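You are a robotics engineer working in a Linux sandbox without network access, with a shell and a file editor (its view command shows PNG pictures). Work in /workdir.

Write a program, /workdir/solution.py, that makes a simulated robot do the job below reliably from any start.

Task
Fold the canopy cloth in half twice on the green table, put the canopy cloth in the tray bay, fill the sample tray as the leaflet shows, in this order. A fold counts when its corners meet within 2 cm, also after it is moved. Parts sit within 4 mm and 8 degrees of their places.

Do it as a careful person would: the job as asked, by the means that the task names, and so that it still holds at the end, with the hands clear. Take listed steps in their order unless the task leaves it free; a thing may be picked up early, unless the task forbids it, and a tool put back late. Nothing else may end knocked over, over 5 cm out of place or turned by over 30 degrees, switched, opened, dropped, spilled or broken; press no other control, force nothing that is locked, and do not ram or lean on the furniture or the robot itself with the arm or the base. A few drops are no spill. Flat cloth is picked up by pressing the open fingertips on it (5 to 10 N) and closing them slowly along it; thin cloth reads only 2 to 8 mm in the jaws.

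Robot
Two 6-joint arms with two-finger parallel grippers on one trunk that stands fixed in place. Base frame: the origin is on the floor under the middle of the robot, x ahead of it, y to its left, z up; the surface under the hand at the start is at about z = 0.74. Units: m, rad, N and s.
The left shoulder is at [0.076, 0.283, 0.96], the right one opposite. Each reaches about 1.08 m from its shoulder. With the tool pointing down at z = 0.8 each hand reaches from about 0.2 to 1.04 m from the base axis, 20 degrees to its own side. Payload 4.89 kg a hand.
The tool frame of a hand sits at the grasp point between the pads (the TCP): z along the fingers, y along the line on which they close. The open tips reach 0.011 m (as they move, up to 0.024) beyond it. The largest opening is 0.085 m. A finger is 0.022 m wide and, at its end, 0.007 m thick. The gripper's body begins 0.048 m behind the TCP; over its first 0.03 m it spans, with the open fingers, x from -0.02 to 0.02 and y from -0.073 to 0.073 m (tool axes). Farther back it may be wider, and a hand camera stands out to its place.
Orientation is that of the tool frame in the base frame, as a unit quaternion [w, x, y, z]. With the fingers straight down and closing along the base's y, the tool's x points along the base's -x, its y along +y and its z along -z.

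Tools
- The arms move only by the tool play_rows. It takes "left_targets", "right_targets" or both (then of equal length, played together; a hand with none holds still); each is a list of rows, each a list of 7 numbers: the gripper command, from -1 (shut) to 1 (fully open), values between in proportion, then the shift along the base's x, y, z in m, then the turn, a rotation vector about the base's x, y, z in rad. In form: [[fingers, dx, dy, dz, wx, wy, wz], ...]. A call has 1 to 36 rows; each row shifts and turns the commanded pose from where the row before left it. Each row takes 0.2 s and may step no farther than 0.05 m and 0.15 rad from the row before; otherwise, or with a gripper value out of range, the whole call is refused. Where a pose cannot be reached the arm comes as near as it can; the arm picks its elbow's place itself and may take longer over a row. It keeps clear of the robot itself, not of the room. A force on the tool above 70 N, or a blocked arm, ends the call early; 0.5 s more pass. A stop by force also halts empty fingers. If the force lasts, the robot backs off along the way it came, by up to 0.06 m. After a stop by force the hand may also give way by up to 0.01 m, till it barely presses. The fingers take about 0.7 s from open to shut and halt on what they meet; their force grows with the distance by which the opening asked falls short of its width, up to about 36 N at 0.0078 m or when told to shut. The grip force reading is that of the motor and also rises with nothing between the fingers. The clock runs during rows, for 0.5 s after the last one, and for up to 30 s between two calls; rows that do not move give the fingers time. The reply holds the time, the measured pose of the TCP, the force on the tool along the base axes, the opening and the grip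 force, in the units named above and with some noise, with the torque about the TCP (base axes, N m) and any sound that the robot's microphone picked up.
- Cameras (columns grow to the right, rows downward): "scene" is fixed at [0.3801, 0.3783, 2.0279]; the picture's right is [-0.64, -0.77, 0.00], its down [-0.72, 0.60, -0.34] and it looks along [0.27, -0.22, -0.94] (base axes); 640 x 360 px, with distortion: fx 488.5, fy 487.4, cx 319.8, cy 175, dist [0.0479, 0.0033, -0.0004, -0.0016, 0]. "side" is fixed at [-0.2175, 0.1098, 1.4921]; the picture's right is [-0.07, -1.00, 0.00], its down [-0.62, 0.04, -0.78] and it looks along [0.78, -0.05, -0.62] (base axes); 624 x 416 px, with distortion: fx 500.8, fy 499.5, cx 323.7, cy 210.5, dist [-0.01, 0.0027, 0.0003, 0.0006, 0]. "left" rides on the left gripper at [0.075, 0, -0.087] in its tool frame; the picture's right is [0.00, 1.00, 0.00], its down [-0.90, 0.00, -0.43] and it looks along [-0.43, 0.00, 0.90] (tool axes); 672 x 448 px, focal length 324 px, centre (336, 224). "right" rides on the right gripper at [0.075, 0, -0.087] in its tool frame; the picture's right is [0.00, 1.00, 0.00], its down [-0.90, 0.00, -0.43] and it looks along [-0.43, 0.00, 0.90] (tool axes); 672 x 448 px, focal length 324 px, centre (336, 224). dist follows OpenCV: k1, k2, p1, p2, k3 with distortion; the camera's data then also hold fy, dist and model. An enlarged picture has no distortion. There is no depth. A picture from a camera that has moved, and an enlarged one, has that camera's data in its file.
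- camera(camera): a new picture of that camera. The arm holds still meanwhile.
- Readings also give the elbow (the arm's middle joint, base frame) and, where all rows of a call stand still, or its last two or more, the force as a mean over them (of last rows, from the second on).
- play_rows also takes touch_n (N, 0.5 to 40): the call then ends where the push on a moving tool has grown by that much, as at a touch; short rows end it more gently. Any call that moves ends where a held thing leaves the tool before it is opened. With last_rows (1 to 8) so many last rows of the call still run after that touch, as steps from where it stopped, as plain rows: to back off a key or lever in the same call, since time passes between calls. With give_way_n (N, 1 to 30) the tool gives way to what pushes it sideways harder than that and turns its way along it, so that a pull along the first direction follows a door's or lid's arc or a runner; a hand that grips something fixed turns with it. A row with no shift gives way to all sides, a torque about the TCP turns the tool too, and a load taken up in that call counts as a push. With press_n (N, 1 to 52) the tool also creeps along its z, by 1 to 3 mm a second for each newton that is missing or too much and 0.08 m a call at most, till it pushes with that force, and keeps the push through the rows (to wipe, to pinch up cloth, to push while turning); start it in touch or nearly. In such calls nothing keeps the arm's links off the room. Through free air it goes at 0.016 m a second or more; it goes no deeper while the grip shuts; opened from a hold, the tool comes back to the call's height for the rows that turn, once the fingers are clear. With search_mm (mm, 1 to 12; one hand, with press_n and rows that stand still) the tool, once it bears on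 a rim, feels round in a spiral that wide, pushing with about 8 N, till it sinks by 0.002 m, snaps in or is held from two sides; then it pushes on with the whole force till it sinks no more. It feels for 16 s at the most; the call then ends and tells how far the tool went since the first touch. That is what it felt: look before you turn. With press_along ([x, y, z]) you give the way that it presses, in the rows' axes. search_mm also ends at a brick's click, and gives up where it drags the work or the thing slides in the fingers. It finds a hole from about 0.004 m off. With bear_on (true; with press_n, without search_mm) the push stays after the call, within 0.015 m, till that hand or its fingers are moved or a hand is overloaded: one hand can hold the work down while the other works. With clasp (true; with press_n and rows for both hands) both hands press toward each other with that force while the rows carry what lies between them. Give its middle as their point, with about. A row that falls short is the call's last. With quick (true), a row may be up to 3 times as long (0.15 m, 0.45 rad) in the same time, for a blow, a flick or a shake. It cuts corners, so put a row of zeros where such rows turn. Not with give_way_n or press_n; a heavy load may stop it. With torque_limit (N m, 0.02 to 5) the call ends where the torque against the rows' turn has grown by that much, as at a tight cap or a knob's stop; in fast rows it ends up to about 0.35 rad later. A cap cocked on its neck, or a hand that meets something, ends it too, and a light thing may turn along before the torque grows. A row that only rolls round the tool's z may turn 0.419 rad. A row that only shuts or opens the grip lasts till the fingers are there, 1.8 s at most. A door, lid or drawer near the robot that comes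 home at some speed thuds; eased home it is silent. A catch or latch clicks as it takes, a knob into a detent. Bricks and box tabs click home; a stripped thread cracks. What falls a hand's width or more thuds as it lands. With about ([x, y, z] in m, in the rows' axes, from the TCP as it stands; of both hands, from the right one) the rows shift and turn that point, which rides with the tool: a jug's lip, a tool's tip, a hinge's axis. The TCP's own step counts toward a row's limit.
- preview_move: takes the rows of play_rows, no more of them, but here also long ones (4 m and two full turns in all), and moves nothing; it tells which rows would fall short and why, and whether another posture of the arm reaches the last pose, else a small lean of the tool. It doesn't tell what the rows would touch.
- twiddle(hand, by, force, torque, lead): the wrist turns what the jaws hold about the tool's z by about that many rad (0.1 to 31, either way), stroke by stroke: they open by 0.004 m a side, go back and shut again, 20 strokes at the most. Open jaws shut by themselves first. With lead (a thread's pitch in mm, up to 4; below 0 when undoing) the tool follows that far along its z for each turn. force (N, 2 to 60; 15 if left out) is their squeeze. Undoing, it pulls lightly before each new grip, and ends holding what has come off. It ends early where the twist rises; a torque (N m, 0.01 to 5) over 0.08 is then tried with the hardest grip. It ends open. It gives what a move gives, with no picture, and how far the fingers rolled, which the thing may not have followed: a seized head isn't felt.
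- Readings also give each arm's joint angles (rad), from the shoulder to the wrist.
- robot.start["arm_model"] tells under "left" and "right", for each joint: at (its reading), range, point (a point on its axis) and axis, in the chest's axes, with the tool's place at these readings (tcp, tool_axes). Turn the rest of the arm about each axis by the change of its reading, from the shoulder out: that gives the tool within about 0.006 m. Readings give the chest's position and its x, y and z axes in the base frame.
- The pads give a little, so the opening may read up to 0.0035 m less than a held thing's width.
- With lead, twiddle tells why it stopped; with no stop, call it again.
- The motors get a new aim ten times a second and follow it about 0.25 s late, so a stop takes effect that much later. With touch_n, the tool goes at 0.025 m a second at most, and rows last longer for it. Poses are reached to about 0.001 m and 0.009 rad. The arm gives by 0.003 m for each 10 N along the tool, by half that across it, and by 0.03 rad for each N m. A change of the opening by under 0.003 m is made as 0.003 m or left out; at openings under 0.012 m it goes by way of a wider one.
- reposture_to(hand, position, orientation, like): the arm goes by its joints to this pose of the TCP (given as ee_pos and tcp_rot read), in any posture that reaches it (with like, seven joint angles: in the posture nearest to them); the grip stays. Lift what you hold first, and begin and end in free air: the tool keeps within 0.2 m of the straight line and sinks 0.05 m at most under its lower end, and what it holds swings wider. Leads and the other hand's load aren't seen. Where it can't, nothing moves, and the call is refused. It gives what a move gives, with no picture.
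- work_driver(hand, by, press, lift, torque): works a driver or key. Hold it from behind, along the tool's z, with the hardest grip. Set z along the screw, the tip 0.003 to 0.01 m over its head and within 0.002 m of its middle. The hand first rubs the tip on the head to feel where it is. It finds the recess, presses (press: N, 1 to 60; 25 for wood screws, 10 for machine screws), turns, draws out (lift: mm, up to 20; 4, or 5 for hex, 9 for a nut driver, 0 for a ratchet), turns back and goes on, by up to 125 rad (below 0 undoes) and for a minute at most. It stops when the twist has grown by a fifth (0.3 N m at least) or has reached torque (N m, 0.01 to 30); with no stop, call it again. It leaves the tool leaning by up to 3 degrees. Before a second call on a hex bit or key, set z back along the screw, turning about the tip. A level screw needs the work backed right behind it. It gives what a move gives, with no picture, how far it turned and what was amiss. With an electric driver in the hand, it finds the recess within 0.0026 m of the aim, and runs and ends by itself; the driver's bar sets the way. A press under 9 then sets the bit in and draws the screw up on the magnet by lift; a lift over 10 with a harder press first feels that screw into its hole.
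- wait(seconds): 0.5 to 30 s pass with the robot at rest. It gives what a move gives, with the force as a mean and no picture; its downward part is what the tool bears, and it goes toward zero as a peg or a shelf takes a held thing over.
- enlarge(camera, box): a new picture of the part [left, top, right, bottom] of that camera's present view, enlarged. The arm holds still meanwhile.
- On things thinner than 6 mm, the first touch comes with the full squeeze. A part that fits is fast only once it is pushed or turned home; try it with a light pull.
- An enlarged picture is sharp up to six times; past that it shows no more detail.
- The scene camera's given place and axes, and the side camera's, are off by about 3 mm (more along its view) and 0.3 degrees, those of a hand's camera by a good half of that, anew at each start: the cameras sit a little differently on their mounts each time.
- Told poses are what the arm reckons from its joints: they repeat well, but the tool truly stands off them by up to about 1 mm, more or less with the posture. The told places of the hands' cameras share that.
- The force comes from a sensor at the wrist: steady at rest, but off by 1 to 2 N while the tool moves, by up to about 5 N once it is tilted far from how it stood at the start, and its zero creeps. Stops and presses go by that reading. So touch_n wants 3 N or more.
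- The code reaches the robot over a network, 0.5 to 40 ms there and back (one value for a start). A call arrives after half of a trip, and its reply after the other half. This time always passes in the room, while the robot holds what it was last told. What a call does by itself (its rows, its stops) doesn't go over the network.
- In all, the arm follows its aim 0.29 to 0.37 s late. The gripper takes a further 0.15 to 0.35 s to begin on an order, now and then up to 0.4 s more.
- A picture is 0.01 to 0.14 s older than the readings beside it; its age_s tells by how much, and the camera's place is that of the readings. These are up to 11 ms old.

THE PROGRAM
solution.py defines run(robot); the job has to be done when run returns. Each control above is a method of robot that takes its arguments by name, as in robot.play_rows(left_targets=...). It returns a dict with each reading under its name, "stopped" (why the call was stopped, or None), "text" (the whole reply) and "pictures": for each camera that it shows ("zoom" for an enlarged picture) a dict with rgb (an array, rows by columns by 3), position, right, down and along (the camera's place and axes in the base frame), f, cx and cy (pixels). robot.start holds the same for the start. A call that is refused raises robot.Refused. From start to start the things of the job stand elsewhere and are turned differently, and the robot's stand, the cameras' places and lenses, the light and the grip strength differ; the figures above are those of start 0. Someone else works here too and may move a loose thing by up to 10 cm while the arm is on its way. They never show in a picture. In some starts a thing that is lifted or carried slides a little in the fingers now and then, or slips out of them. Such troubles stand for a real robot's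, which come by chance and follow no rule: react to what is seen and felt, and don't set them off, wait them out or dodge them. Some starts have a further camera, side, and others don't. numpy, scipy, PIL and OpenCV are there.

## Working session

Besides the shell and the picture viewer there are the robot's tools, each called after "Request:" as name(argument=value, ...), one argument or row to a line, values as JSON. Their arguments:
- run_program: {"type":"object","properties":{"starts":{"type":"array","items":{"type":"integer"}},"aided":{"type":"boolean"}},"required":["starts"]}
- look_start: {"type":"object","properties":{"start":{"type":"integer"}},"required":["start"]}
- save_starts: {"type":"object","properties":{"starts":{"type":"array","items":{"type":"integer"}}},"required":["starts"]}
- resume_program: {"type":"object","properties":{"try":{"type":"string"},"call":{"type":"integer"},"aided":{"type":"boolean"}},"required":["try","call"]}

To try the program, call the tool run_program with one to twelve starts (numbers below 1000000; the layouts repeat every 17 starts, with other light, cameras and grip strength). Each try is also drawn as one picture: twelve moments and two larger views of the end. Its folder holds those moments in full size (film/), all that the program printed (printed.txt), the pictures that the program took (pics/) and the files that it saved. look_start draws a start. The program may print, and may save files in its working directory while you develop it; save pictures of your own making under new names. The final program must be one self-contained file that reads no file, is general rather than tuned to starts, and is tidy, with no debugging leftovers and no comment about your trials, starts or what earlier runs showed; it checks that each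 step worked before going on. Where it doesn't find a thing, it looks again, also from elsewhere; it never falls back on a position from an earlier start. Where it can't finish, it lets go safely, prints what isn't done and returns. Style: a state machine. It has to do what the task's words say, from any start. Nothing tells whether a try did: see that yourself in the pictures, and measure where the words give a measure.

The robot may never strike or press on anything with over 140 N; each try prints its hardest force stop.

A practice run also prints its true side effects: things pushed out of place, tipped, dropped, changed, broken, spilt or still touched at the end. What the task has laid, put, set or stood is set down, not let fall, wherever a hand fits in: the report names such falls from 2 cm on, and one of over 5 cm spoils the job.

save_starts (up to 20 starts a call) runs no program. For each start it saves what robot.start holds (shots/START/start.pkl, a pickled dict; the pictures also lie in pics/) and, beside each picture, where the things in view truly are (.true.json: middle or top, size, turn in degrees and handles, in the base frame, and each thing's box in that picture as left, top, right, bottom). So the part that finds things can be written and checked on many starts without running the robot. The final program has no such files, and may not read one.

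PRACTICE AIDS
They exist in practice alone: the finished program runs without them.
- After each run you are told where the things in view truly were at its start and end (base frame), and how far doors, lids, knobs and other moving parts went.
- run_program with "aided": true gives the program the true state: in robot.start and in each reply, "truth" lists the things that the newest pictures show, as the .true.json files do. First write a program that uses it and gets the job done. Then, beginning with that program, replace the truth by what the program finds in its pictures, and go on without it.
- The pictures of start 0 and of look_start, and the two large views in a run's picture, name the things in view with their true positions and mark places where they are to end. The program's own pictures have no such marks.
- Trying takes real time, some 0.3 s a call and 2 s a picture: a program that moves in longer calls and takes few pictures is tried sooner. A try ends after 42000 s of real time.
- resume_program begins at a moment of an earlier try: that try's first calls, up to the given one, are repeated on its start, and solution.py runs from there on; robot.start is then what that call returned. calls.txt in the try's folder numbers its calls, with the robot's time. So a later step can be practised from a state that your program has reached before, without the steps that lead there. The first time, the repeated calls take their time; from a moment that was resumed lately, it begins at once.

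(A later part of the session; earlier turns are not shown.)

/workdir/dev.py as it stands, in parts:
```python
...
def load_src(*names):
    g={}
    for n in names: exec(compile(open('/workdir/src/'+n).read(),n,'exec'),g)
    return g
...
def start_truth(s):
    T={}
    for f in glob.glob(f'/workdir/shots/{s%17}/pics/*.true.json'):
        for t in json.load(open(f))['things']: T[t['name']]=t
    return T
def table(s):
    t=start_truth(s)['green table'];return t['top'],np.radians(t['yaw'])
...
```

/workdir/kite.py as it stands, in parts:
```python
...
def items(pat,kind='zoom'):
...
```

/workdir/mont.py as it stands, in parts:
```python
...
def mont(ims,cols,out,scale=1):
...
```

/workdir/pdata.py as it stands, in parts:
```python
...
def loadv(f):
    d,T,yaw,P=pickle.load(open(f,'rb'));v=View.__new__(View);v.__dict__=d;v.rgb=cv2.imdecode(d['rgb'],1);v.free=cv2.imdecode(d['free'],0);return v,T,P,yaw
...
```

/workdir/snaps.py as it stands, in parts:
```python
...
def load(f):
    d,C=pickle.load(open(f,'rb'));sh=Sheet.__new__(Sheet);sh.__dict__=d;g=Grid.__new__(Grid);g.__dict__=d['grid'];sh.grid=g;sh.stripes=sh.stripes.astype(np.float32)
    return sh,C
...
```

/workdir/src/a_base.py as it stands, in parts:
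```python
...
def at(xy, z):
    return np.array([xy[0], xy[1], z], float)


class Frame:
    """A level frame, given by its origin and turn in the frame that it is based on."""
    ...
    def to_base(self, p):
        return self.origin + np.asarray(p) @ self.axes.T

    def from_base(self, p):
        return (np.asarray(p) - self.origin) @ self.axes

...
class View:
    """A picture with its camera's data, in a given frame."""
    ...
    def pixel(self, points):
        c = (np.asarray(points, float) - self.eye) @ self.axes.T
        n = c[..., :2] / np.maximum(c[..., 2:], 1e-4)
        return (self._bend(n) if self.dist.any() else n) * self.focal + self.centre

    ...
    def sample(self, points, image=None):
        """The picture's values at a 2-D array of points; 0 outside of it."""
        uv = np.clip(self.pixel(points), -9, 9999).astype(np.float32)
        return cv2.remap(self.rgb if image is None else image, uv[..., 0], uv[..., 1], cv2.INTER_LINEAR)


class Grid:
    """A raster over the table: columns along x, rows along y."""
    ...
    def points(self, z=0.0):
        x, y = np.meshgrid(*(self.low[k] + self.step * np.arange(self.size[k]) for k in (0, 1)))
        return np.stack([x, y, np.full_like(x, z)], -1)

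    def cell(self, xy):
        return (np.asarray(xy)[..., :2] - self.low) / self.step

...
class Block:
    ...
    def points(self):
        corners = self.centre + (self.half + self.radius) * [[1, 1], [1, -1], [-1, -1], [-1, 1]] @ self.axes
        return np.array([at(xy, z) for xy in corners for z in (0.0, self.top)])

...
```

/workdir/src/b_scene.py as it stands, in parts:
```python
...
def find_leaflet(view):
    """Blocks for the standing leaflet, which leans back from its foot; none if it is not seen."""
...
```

```bash
cd /workdir && cat t17.py t15.py pdata.py vw.py fake2.py dev.py; ls shots/3 shots/3/pics; python3 - <<'E'
import json,glob
f=sorted(glob.glob('/workdir/shots/3/pics/*scene*.true.json'))[0]
d=json.load(open(f))
print(type(d))
for t in (d if isinstance(d,list) else d.get('things',d)): print(t)
E
```

```text
# feasibility of the holds on all layouts, from the true places
from fake import *
import time
g={};exec(compile(open('/workdir/solution.py').read(),'solution.py','exec'),g);globals().update({k:v for k,v in g.items() if k[0]!='_'})
os.chdir('/workdir/tmp')
for n in range(17):
    rig=PlainRig(Fake(n,None));rig.frame=Frame(*table(n));T=Tray();T.frame=Frame([.225,-.118,0],0);st=pickle.load(open(f'/workdir/shots/{n}/start.pkl','rb'))
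    rig.blocks['table']=Block((0,0),TABLE,0);rig.blocks.update(find_leaflet(View(st['pictures']['scene'],rig.frame)))
    F=Filler(rig,T);TT={k.replace(' sample',''):t for k,t in start_truth(n).items()};out=[];t0=time.time()
    if any(p.name not in TT for p in F.parts): print(n,'missing',[p.name for p in F.parts if p.name not in TT])
    F.parts=[p for p in F.parts if p.name in TT]
    for p in F.parts: p.foot=at(rig.frame.from_base(TT[p.name]['centre']),0);p.turn=np.radians(TT[p.name]['yaw'])-rig.frame.yaw
    for p in F.parts:
        F.note_places();h=F.choose_hold(p);s=''
        if h is None: s='NONE%s'%p.foot[:2].round(2)
        else:
            s='%d'%(1000*F._room(p,p.foot,h.yaw,h.lean,F.TO_OPEN))
            if h.socket_yaw is None:
                sp=F.free_spot(p,h);s+='L%.2f>%s'%(norm(h.lean),sp and sp[0][:2].round(2))
            else: s+='/%d'%(1000*F._room(p,F.socket(p),h.socket_yaw,h.lean,F.TO_LET_GO,['tray']))
        out.append(s);p.foot=F.socket(p);p.seated=True
    print(n,round(time.time()-t0),*out)
from pdata import *
import time
g=load_src('a_base.py','b_scene.py','e_parts.py');globals().update({k:v for k,v in g.items() if k[0]!='_'})
R={}
for tag,v,T in views('02[12]_start*',22):
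    v.__class__=View;R.setdefault(tag.split('/')[0],[[],{}]);R[tag.split('/')[0]][0].append(v);R[tag.split('/')[0]][1].update(T)
for r,(V,T) in R.items():
    V=[V[-9],V[-8],V[-4]];P=[Part(*p) for p in LEAFLET];t=time.time()
    B=[Block((.225,-.118),TRAY+.01,RIM)]+list(find_leaflet(V[0]).values());find_parts(P,V,B)
    print(r,round(time.time()-t,1),*[('%d'%(norm(p.foot[:2]-T[p.name][0])*1000) if p.foot is not None else '-')+'(%d)'%sum(v.shows(at(T[p.name][0],.02)) for v in V) if p.name in T else '?' for p in P])
# labelled views of the parts: yields (tag, view, {name: (xy, yaw)})
from dev import *
g=load_src('a_base.py','b_scene.py');globals().update({k:v for k,v in g.items() if k[0]!='_'})
def loadv(f):
    d,T,yaw,P=pickle.load(open(f,'rb'));v=View.__new__(View);v.__dict__=d;v.rgb=cv2.imdecode(d['rgb'],1);v.free=cv2.imdecode(d['free'],0);return v,T,P,yaw
def isp(k): return 'sample' in k and 'tray' not in k
def views(pat='02[12]_start*',last=22):
    for f in sorted(glob.glob(f'/workdir/runs/{pat}/view_*.pkl')):
        if int(f.split('view_')[1][:3])>last: continue
        v,T,P,yaw=loadv(f)
        yield f[14:-4],v,{k.replace(' sample',''):(t['centre'][:2],np.radians(t['yaw'])-yaw) for k,t in T.items() if isp(k)}
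# vw.py cols scale file... : crops of saved views around the cloth, truth corners numbered
from vis import *
def loadv(f):
    d,T,yaw,P=pickle.load(open(f,'rb'));v=View.__new__(View);v.__dict__=d;v.rgb=cv2.imdecode(d['rgb'],1);v.free=cv2.imdecode(d['free'],0);return v,T,P
if __name__=='__main__':
    ims=[]
    for f in sys.argv[3:]:
        v,T,P=loadv(f);im=v.rgb[...,::-1].copy()
        if 'canopy cloth' in T and 'own_corners' in T['canopy cloth']:
            for k,p in enumerate(v.pixel(T['canopy cloth']['own_corners'])):
                p=tuple(int(x) for x in p);cv2.circle(im,p,3,(0,0,255),1);cv2.putText(im,str(k),(p[0]+5,p[1]),0,0.5,(0,255,255),1)
        cv2.putText(im,f.split('runs/')[-1][:-4],(5,18),0,0.55,(255,255,0),1);ims.append(im)
    mont(ims,int(sys.argv[1]),'tmp/a.png',float(sys.argv[2]))
# dry run with a rendered flat scene: python3 fake2.py START...
from fake import *
g={};exec(compile(open('/workdir/solution.py').read(),'solution.py','exec'),g)
os.chdir('/workdir/tmp')
for n in map(int,sys.argv[1:]):
    F=g['Frame'](*table(n));TF=g['Frame']([.225,-.118,0],0);box=[None]
    def render(d):
        v=g['View'](d,F);u=np.stack(np.meshgrid(np.arange(672),np.arange(448)),-1);ins=g['inside'];P=v.ground(u);im=np.zeros((448,672,3),np.uint8)+70
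        im[ins(P,(1.2,.68))]=(110,150,105);im[ins(P,(.42,.3),(.11,.26))]=220
        Q=TF.from_base(v.ground(u,.018));im[ins(Q,(.212,.37))]=(60,63,72);im[ins(Q,(.2,.182),(0,-.0875))]=130
        for c,r in g['SOCKETS']: im[np.linalg.norm(Q[...,:2]-c,axis=-1)<r]=50
        now=getattr(J,'now','')
        c,sz={'turn_strip':((-.05,-.21),(.28,.14)),'fold_again':((J.cloth_place[0],-.222),(.14,.28)),'turn_packet':((J.cloth_place[0],-.26),(.14,.14)),'stow':((0,-.292),(.14,.14)),'inspect_bay':((.225,-.026),(.14,.14))}.get(now,((-.05,-.17),(.28,.28) if J.tries['spread']>1 else (.2,.26)))
        m=ins(P,sz,c)
        if sz[0]==.28 and sz[1]==.28 and not J.smoothed and now=='inspect_flat': m&=np.abs(P[...,:2]-c).sum(-1)<.255
        im[m]=(35,50,120);return cv2.GaussianBlur(im,(0,0),.7)
    fk=Fake(n,render);fk.st['left_width']=fk.st['right_width']=.085
    old=fk.play_rows
    def pr(**k):
        r=old(**k)
        for h in ('left','right'):
            fk.st[h+'_width']=r[h+'_width']=max(r[h+'_width'],.004)
            if h+'_targets' in k:
                J.rig.last=r;p=J.rig.pose(h)
                if J.rig.frame.yaw and not J.rig.reaches(h,p): print('   unreachable',J.now,h,p.p,np.array(J.rig.posture(h,p)[:3]))
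        if J.rig.frame.yaw:
            a=J.rig.apart({h:J.rig.pose(h) for h in ('left','right')})
            if a<.19: print('   apart',J.now,round(a,3),J.rig.tip('left').round(2))
        return r
    fk.play_rows=pr
    J=g['DJob'](fk);J.rig.T={};print('start',n);J.run();print(round(fk.st['time']),'s',J.rig.n,'calls',{k:(b.centre-b.half).round(2).tolist() for k,b in J.rig.blocks.items() if k in('leaflet 0','tray')})
import json,glob,pickle,sys,os,cv2,numpy as np
from mont import mont
np.set_printoptions(precision=3,suppress=True,linewidth=200)
def load_src(*names):
    g={}
    for n in names: exec(compile(open('/workdir/src/'+n).read(),n,'exec'),g)
    return g
def pic(png):
    d=json.load(open(png[:-4]+'.json'));d['rgb']=cv2.imread(png)[:,:,::-1].copy();return d
def start_truth(s):
    T={}
    for f in glob.glob(f'/workdir/shots/{s%17}/pics/*.true.json'):
        for t in json.load(open(f))['things']: T[t['name']]=t
    return T
def table(s):
    t=start_truth(s)['green table'];return t['top'],np.radians(t['yaw'])
def save(im,name='a'): cv2.imwrite(f'/workdir/tmp/{name}.png',im[:,:,::-1] if im.ndim==3 else im)
shots/3:
pics
start.pkl

shots/3/pics:
000_left.json
000_left.png
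000_left.true.json
000_right.json
000_right.png
000_right.true.json
000_scene.json
000_scene.png
000_scene.true.json
000_side.json
000_side.png
000_side.true.json
<class 'dict'>
{'name': 'canopy cloth', 'centre': [0.868, 0.273, 0.752], 'corners': [[0.81, 0.198, 0.76], [0.913, 0.156, 0.752], [0.952, 0.308, 0.753], [0.827, 0.409, 0.743]], 'top_z': 0.776, 'own_corners': [[0.827, 0.409, 0.743], [0.867, 0.327, 0.741], [0.903, 0.246, 0.741], [0.921, 0.265, 0.761]], 'lies_open': 0.36, 'box': [230, 205, 298, 282]}
{'name': 'green table', 'top': [0.919, 0.156, 0.74], 'size': [1.18, 0.66], 'yaw': -135.0}
{'name': 'tray bay', 'top': [0.742, 0.015, 0.745], 'size': [0.2, 0.174], 'yaw': -135.0}
{'name': 'red sample handle', 'centre': [0.436, -0.109, 0.779], 'size': [0.042, 0.04, 0.078], 'yaw': -149.0, 'tilt': 0, 'foot_top_z': [0.74, 0.818], 'box': [351, 62, 367, 84]}
{'name': 'black sample handle', 'centre': [0.537, -0.058, 0.779], 'size': [0.042, 0.04, 0.078], 'yaw': 105.0, 'tilt': 0, 'foot_top_z': [0.74, 0.818], 'box': [327, 88, 341, 109]}
{'name': 'blue sample handle', 'centre': [0.568, -0.255, 0.779], 'size': [0.042, 0.04, 0.078], 'yaw': -21.0, 'tilt': 0, 'foot_top_z': [0.74, 0.818], 'box': [294, 33, 309, 57]}
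{'name': 'yellow sample handle', 'centre': [0.533, -0.187, 0.779], 'size': [0.042, 0.04, 0.078], 'yaw': 52.0, 'tilt': 0, 'foot_top_z': [0.74, 0.818], 'box': [314, 49, 327, 72]}
{'name': 'black sample runner', 'centre': [0.779, -0.248, 0.762], 'size': [0.03, 0.03, 0.045], 'yaw': -97.0, 'tilt': 0, 'foot_top_z': [0.74, 0.785], 'box': [233, 66, 245, 79]}
{'name': 'white sample runner', 'centre': [0.529, 0.018, 0.762], 'size': [0.03, 0.03, 0.045], 'yaw': -133.0, 'tilt': 0, 'foot_top_z': [0.74, 0.785], 'box': [340, 117, 350, 130]}
{'name': 'brown sample knob', 'centre': [0.472, -0.025, 0.759], 'size': [0.036, 0.036, 0.038], 'yaw': -128.0, 'tilt': 0, 'foot_top_z': [0.74, 0.778], 'box': [352, 98, 364, 112]}
{'name': 'pink sample knob', 'centre': [0.382, 0.075, 0.759], 'size': [0.036, 0.036, 0.038], 'yaw': -99.0, 'tilt': 0, 'foot_top_z': [0.74, 0.778], 'box': [391, 118, 403, 130]}
{'name': 'brown sample ferrule', 'centre': [0.618, -0.184, 0.767], 'size': [0.019, 0.019, 0.055], 'yaw': 167.0, 'tilt': 0, 'foot_top_z': [0.74, 0.795], 'box': [292, 68, 298, 79]}
{'name': 'gold sample ferrule', 'centre': [0.712, -0.276, 0.767], 'size': [0.019, 0.019, 0.055], 'yaw': -55.0, 'tilt': 0, 'foot_top_z': [0.74, 0.795], 'box': [253, 51, 260, 62]}
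{'name': 'silver sample finial', 'centre': [0.639, -0.102, 0.755], 'size': [0.024, 0.024, 0.03], 'yaw': 86.0, 'tilt': 0, 'foot_top_z': [0.74, 0.77], 'box': [294, 96, 302, 106]}
{'name': 'teal sample finial', 'centre': [0.36, 0.016, 0.755], 'size': [0.024, 0.024, 0.03], 'yaw': -103.0, 'tilt': 0, 'foot_top_z': [0.74, 0.77], 'box': [392, 100, 401, 110]}
{'name': 'sample tray', 'centre': [0.677, 0.08, 0.752], 'size': [0.212, 0.37, 0.024], 'yaw': -135.0, 'tilt': 0, 'foot_top_z': [0.74, 0.764], 'box': [236, 104, 377, 201]}
```

```bash
cd /workdir && sed -n 150,285p src/d_cloth.py | sed -n 1,5p >/dev/null; awk '/def iron/{f=1} f{print} /def _grips/{if(f) exit}' src/d_cloth.py; cat fake.py; python3 - <<'E'
from dev import *
for n in range(17):
    T=start_truth(n); o,y=table(n)
    k=[k for k in T if 'leaf' in k or 'box' in k or 'card' in k]
    g=load_src('a_base.py'); F=g['Frame'](o,y)
    print(n,[(kk,F.from_base(T[kk].get('centre',T[kk].get('top'))).round(3),T[kk].get('size'),round(T[kk].get('yaw',0)-np.degrees(y))) for kk in k], [kk for kk in T if 'sample' not in kk])
E
```

```text
    def iron(self, corner, along, aside):
        """One hand holds an edge down while the other strokes it out to its corner, if they can."""
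        rig = self.rig
        holder, stroker = HANDS if along @ [1.0, 0.3] < 0 else HANDS[::-1]
        poses = []
        for hand, distance in ((holder, 0.245), (stroker, 0.085), (stroker, -0.004)):
            tip = at(corner + distance * along + 0.014 * aside, 0.003)
            pose = rig.tipped(hand, tip, rig.bearing(hand, tip), (-0.2 * OUTWARD[hand], 0.0), most=0.7)
            if pose is None or rig.room(hand, pose) < 0.002:
                return False
            poses.append(pose)
        hold, first, last = poses
        if rig.apart({holder: hold, stroker: first}) < 0.13:
            return False
        lowest = max(first, last, key=lambda pose: norm(pose.lean))
        first, last = (lowest.placed(at(pose.p, lowest.p[2])) for pose in (first, last))
        self.approach({holder: Grip(hold), stroker: Grip(first)}, 0.0)
        self.come_down({holder: hold, stroker: first})
        self.hold_down(holder)
        rig.go(stroker, last.placed(at(last.p, rig.pose(stroker).p[2])), speed=0.05, press_n=3, press_along=DOWN)
        rig.move({hand: [self.hover(hand, rig.pose(hand), height) for height in (0.03, 0.1)] for hand in HANDS})
        return True


class Spreader(ClothHands):
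    """Opens the cloth out: both hands take the two likeliest corners, draw it taut and lay it."""

    FAR_EDGE = -0.03
    YAWS = ((90, 270), (180,))

    def __init__(self, rig, tray):
        super().__init__(rig, tray)
        self.known = []
        self.taken = []
        self.laid = False
        self.slid = None
        self.slides = 0
        self.misses = 0

    def advance(self, sheet):
        """One step toward a flat cloth; gives the place where the cloth then lies."""
        self._recall(sheet)
        pairs = self._pairs(sheet)
        for merit, a, b in pairs:
            if merit < pairs[0][0] - (0.15, 0.5, 9.0)[min(self.slides, 2)]:
                break
            grips = self._grips(sheet, a, b)
            if grips:
                return self._take(grips, dict(zip(HANDS, (a, b))))
        if pairs and self.slides < 2 and self._arrange(sheet, *pairs[0][1:]):
            return self.rig.tip("left")[:2]
        for tip in sorted(sheet.tips(), key=lambda t: -self._worth(t) - 3 * norm(t.xy - sheet.middle)):
            grip = self._grip("left", sheet, tip, 0.0)
            if grip:
                return self._take({"left": grip}, {"left": tip})
        return None

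    def _recall(self, sheet):
        """Brings what is known of the corners up to date: what trails behind a lay is nearly always one."""
        if self.slid:
            follow = self.slid[0].carried_to(sheet, self.slid[1])
            self.known = [(follow(xy), value) for xy, value in self.known]
            self.taken = [follow(xy) for xy in self.taken]
        if self.laid:
            free = [tip.xy for tip in sheet.tips() if all(norm(tip.xy - xy) > 0.09 for xy in self.taken)]
            if free:
                tail = max(free, key=lambda xy: min(norm(xy - held) for held in self.taken))
                depth = self.FAR_EDGE - tail[1]
                self.known += [(xy, 0.85 if xy is tail else 0.3 + 0.45 * ((self.FAR_EDGE - xy[1]) / depth) ** 4)
                               for xy in free if xy is tail or xy[1] < self.FAR_EDGE - 0.6 * depth]
        self.slid, self.laid = None, False

    def _worth(self, tip):
        """How likely the tip is one of the cloth's own corners."""
        near = [(norm(xy - tip.xy), value) for xy, value in self.known if norm(xy - tip.xy) < 0.045]
        prior = min(near)[1] if near else np.interp(tip.angle, [0.9, 1.7, 2.3], [0.4, 0.15, 0.0])
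        return float(max(prior, np.interp(tip.likeness, [0.4, 0.8], [0, 1]))) + 0.15 * tip.likeness

    def _pairs(self, sheet):
        """(merit, left tip, right tip), the best first."""
        found = []
        tips = sheet.tips()
        for a in tips:
            for b in tips:
                line = b.xy - a.xy
                if norm(line) < 0.13 or unit(left_of(line)) @ (sheet.middle - a.xy) > 0.015:
                    continue
                merit = self._worth(a) + self._worth(b) + 3 * min(norm(line), 0.26) - 0.06 * abs(heading(line))
                merit -= 0.7 * (norm(line) > 0.305)
                if self.taken and all(min(norm(tip.xy - xy) for xy in self.taken) < 0.05 for tip in (a, b)):
                    merit -= 0.1 if sheet.area > 0.8 * SIDE ** 2 else 0.9
                found.append((merit, a, b))
        return sorted(found, key=lambda pair: -pair[0])

    def _lay_spot(self, hand, yaw):
        """Where the hand lays its corner down when it stands at this yaw."""
        slant = abs(np.sin(yaw))
        x = self.right_edge() - np.interp(slant, [0.0, 0.7, 1.0], [0.013, 0.035, 0.07])
        y = self.FAR_EDGE - np.interp(slant, [0.0, 0.7, 1.0], [0.032, 0.028, 0.012])
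        return np.array([x - 0.19 * (hand == "left"), y])

    def _lay_yaws(self, hand):
        """Jaws along the held edge leave it smoothest; they turn from there only as the reach asks for it."""
        for yaws in self.YAWS:
            good = [yaw for yaw in np.radians(yaws) if self.level(hand, self._lay_spot(hand, yaw), yaw)]
            if good:
                return good
        return []

    def _grip(self, hand, sheet, tip, slant):
        """The pinch nearest to the tip that has both fingertips on the cloth, or None."""
        spots = Grid(tip.xy - 0.06, tip.xy + 0.06, 0.002).points()[..., :2].reshape(-1, 2)
        turn = slant + wrap(heading(tip.inward) - heading([-OUTWARD[hand], -1.0]) - slant)
        options = []
        for lay_yaw in self._lay_yaws(hand):
            for skew in np.radians([0, -15, 15, -30, 30, -45, 45]):
                yaw = lay_yaw + turn + skew
                soles = turned([(u, side * (PINCH / 2 + v)) for u in (-0.006, 0.006) for v in (0.0015, 0.0055)
                                for side in (-1, 1)], yaw)
                good = spots[sheet.grid.read(sheet.depth, spots[:, None] + soles).min(1) >= 0.0035 + 0.004 * self.misses]
                roll = wrap(lay_yaw - self.rig.bearing(hand, at(self._lay_spot(hand, lay_yaw), 0))) + turn + skew
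                if len(good) and abs(roll) < Rig.ROLL:
                    xy = good[np.linalg.norm(good - tip.xy, axis=1).argmin()]
                    cost = norm(xy - tip.xy) + 0.02 * abs(skew) * tip.likeness + 0.002 * abs(roll)
                    options.append((cost, xy, yaw, lay_yaw))
        for _, xy, yaw, lay_yaw in sorted(options, key=lambda option: option[0]):
            steady = np.sign((xy - tip.xy) @ left_of(toward(yaw)))
            pose = self.level(hand, xy, yaw, shift=steady * PINCH / 2)
            if pose and xy[1] > FRONT + 0.02:
                return Grip(pose, steady, lay_yaw)
        return None

    def _grips(self, sheet, a, b):
# kinematic stand-in for the robot: catches crashes before a real try
from dev import *
from scipy.spatial.transform import Rotation as R
class Refused(Exception): pass
class Fake:
    Refused=Refused
    def __init__(s,n,render):
        s.start=pickle.load(open(f'/workdir/shots/{n}/start.pkl','rb'));s.start['truth']=list(start_truth(n).values());s.st={k:v for k,v in s.start.items() if k not in('pictures','truth','arm_model')};s.render=render;s.st['text']=''
    def out(s,**k): return dict(s.st,stopped=None,**k)
    def play_rows(s,left_targets=None,right_targets=None,**k):
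        for h,rows in (('left',left_targets),('right',right_targets)):
            if rows is None: continue
            assert 1<=len(rows)<=36
            p=np.array(s.st[h+'_ee_pos']);w,x,y,z=s.st[h+'_tcp_rot'];r=R.from_quat([x,y,z,w])
            for row in rows:
                assert k.get('quick') or np.linalg.norm(row[1:4])<=0.05 and np.linalg.norm(row[4:])<=0.15,row
                f=0.4 if 'touch_n' in k else 1
                p=p+f*np.array(row[1:4]);r=R.from_rotvec(row[4:])*r;s.st[h+'_width']=max((row[0]+1)/2*0.085,0.002)
            x,y,z,w=r.as_quat();s.st[h+'_tcp_rot']=[w,x,y,z];s.st[h+'_ee_pos']=list(p)
        s.st['time']+=0.2*len(left_targets or right_targets)+0.5
        return s.out()
    def wait(s,seconds): return s.out()
    def shot(s,h,box=None):
        p=np.array(s.st[h+'_ee_pos']);w,x,y,z=s.st[h+'_tcp_rot'];r=R.from_quat([x,y,z,w])
        d=dict(position=p+r.apply([.075,0,-.087]),right=r.apply([0,1,0]),down=r.apply([-.902,0,-.431]),along=r.apply([-.431,0,.902]),f=324.,cx=336.,cy=224.)
        if box is not None:
            k=672/(box[2]-box[0]);d.update(f=324*k,cx=(336-box[0])*k,cy=(224-box[1])*k)
        d['rgb']=np.zeros((448,672,3),np.uint8);d['rgb']=s.render(d);return d
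    def camera(s,camera):
        return s.out(pictures={camera:s.shot(camera) if camera in('left','right') else s.start['pictures'][camera]})
    def enlarge(s,camera,box): return s.out(pictures={'zoom':s.shot(camera,box) if camera in('left','right') else s.start['pictures'][camera]})
if __name__=='__main__':
    g={};exec(compile(open('/workdir/solution.py').read(),'solution.py','exec'),g)
    import kite
    L=list(kite.items('007*'));os.chdir('/workdir/tmp')
    for n,i in zip(map(int,sys.argv[1:]),(1,4,9,14,0,3)):
        F=g['Frame'](*table(n));src=L[i][1]
        if os.environ.get('PIC'): f='/workdir/'+os.environ['PIC'];src=g['View'](pic(f),g['Frame'](*table(int(f.split('start')[1].split('/')[0]))))
        def render(d):
            v=g['View'](d,F);u=np.stack(np.meshgrid(np.arange(672),np.arange(448)),-1);P=v.ground(u)
            im=src.sample(P);im[im.sum(2)==0]=(110,140,105);return im
        print('start',n);g['run'](Fake(n,render))
0 [] ['canopy cloth', 'green table', 'tray bay']
1 [] ['canopy cloth', 'green table', 'tray bay']
2 [] ['canopy cloth', 'green table', 'tray bay']
3 [] ['canopy cloth', 'green table', 'tray bay']
4 [] ['canopy cloth', 'green table', 'tray bay']
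5 [] ['canopy cloth', 'green table', 'tray bay']
6 [] ['canopy cloth', 'green table', 'tray bay']
7 [] ['canopy cloth', 'green table', 'tray bay']
8 [('leaflet', array([0.226, 0.213, 0.133]), [0.42, 0.193, 0.265], 3)] ['canopy cloth', 'green table', 'tray bay', 'leaflet']
9 [] ['canopy cloth', 'green table', 'tray bay']
10 [] ['canopy cloth', 'green table', 'tray bay']
11 [] ['canopy cloth', 'green table', 'tray bay']
12 [] ['canopy cloth', 'green table', 'tray bay']
13 [] ['canopy cloth', 'green table', 'tray bay']
14 [] ['canopy cloth', 'green table', 'tray bay']
15 [] ['canopy cloth', 'green table', 'tray bay']
16 [] ['canopy cloth', 'green table', 'tray bay']
```

```bash
cd /workdir && cat > t18.py <<'E'
from pdata import *
R={}
for d in sorted(glob.glob('runs/0[12]*_start*')):
    fs=sorted(glob.glob(d+'/view_*.pkl'))
    if not fs: continue
    n=int(d.split('start')[-1].split('_')[0])
    _,T,yaw,P=pickle.load(open(fs[-1],'rb'))
    if 'leaflet' in T:
        t=T['leaflet']; R.setdefault(n%17,[]).append((n,t['centre'].round(3).tolist(),t['size'],round(t['yaw']-np.degrees(yaw))))
    else: R.setdefault(n%17,[]).append((n,list(k for k in T if 'sample' not in k)))
for k in sorted(R): print(k,R[k][:2])
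E
python3 t18.py; grep -l leaflet -r shots/*/pics/*.true.json
```

```text
0 [(17, [0.101, 0.217, 0.133], [0.42, 0.193, 0.265], -5), (0, [0.104, 0.205, 0.133], [0.42, 0.193, 0.265], -5)]
1 [(18, [0.159, 0.216, 0.133], [0.42, 0.193, 0.265], -6), (1, [0.154, 0.206, 0.133], [0.42, 0.193, 0.265], -6)]
2 [(19, [0.117, 0.206, 0.133], [0.42, 0.193, 0.265], 2), (2, [0.115, 0.197, 0.133], [0.42, 0.193, 0.265], 2)]
3 [(3, [0.115, 0.198, 0.133], [0.42, 0.193, 0.265], -2)]
4 [(4, [0.043, 0.221, 0.133], [0.42, 0.193, 0.265], 0), (4, ['canopy cloth', 'green table', 'tray bay'])]
5 [(22, [0.107, 0.215, 0.133], [0.42, 0.193, 0.265], 2), (5, [0.1, 0.209, 0.133], [0.42, 0.193, 0.265], 2)]
6 [(23, [0.12, 0.189, 0.133], [0.42, 0.193, 0.265], -2), (6, [0.119, 0.19, 0.133], [0.42, 0.193, 0.265], -2)]
7 [(7, [0.131, 0.199, 0.133], [0.42, 0.193, 0.265], -1), (7, [0.132, 0.192, 0.133], [0.42, 0.193, 0.265], -1)]
8 [(8, [0.227, 0.202, 0.133], [0.42, 0.193, 0.265], 3)]
10 [(10, [0.15, 0.202, 0.133], [0.42, 0.193, 0.265], -2)]
11 [(28, [0.039, 0.195, 0.133], [0.42, 0.193, 0.265], 1)]
14 [(14, [0.022, 0.186, 0.133], [0.42, 0.193, 0.265], 0)]
16 [(16, [0.133, 0.197, 0.133], [0.42, 0.193, 0.265], 2)]
shots/8/pics/000_left.true.json
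shots/8/pics/000_right.true.json
shots/8/pics/000_scene.true.json
shots/8/pics/000_side.true.json
```

```bash
cd /workdir && cat > t19.py <<'E'
from dev import *
g=load_src('a_base.py','b_scene.py');globals().update({k:v for k,v in g.items() if k[0]!='_'})
ims=[]
for n in (3,4,5,6,10,8):
    F=Frame(*table(n));st=pickle.load(open(f'shots/{n}/start.pkl','rb'))
    v=View(st['pictures']['scene'],F)
    G=Grid((-0.1,-0.1),(0.62,0.45),0.0012);im=v.sample(G.points())[::-1,:,::-1].copy()
    B=find_leaflet(v)
    def px(p): c=G.cell(p);return int(c[0]),int(G.size[1]-1-c[1])
    for b in B.values(): cv2.polylines(im,[np.array([px(p) for p in b.points()[::2]])],True,(0,0,255),1)
    for k,t in start_truth(n).items():
        if 'sample' in k and 'tray' not in k: cv2.circle(im,px(F.from_base(t['centre'])),int(t['size'][1]/2/.0012),(255,0,255),1)
    cv2.putText(im,str(n),(5,20),0,0.7,(255,255,0),2);ims.append(im)
mont(ims,3,'tmp/a.png',1.0)
E
python3 t19.py
```

```text
(no output)
```

View /workdir/tmp/a.png

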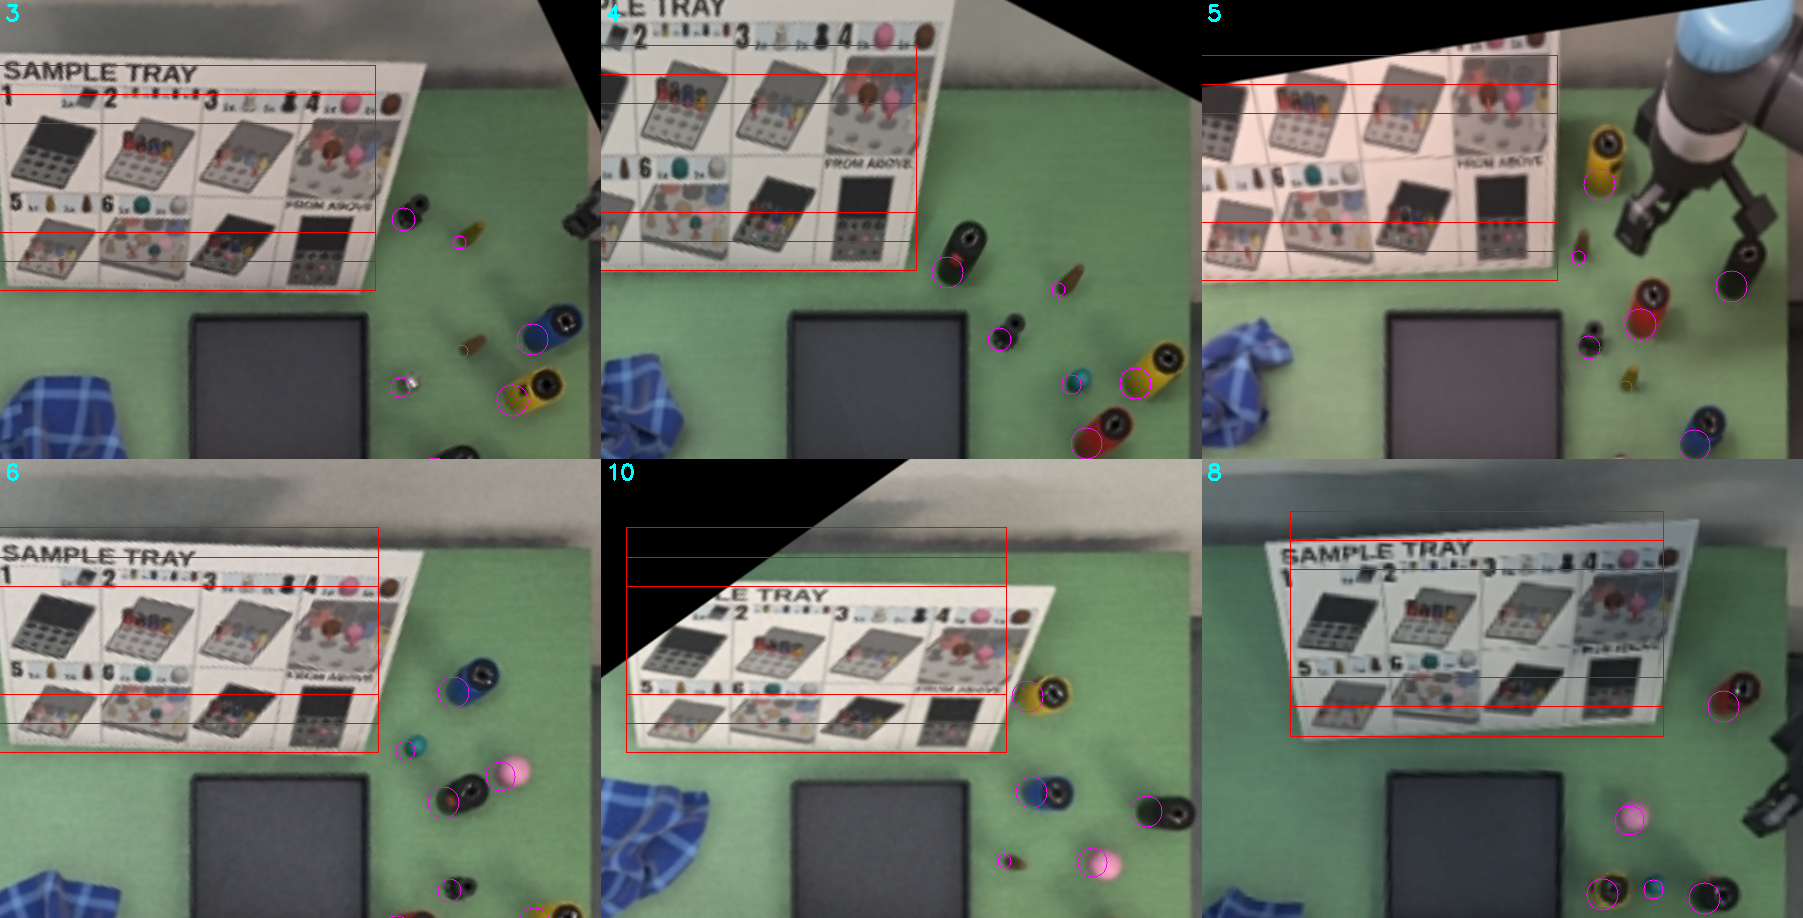

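```bash
cd /workdir && cat > t19.py <<'E'
from pdata import *
ims=[]
for r,idx in (('022_start3',(1,)),('022_start5',(1,)),('022_start10',(1,)),('022_start4',(0,)),('022_start3',(7,)),('022_start10',(8,))):
    fs=sorted(glob.glob(f'runs/{r}/view_*.pkl'))
    _,T,_,yaw=loadv(fs[-1]);t=T['leaflet'];L=Frame(at(t['centre'],0),np.radians(t['yaw'])-yaw)
    for i in idx:
        v,_,P,_=loadv(fs[i]);im=v.rgb[...,::-1].copy()
        d=0.193/2
        pts=L.to_base(np.array([(-.21,-d,0),(.21,-d,0),(.21,-d+.134,.265),(-.21,-d+.134,.265)]))
        for a,b in zip(pts,np.roll(pts,-1,0)):
            q=np.linspace(a,b,40);q=q[(q-v.eye)@v.axes[2]>.02]
            for p in v.pixel(q): cv2.circle(im,tuple(int(x) for x in p),1,(0,0,255),-1)
        ims.append(im)
mont(ims,3,'tmp/a.png',0.9)
E
python3 t19.py
```

```text
(no output)
```

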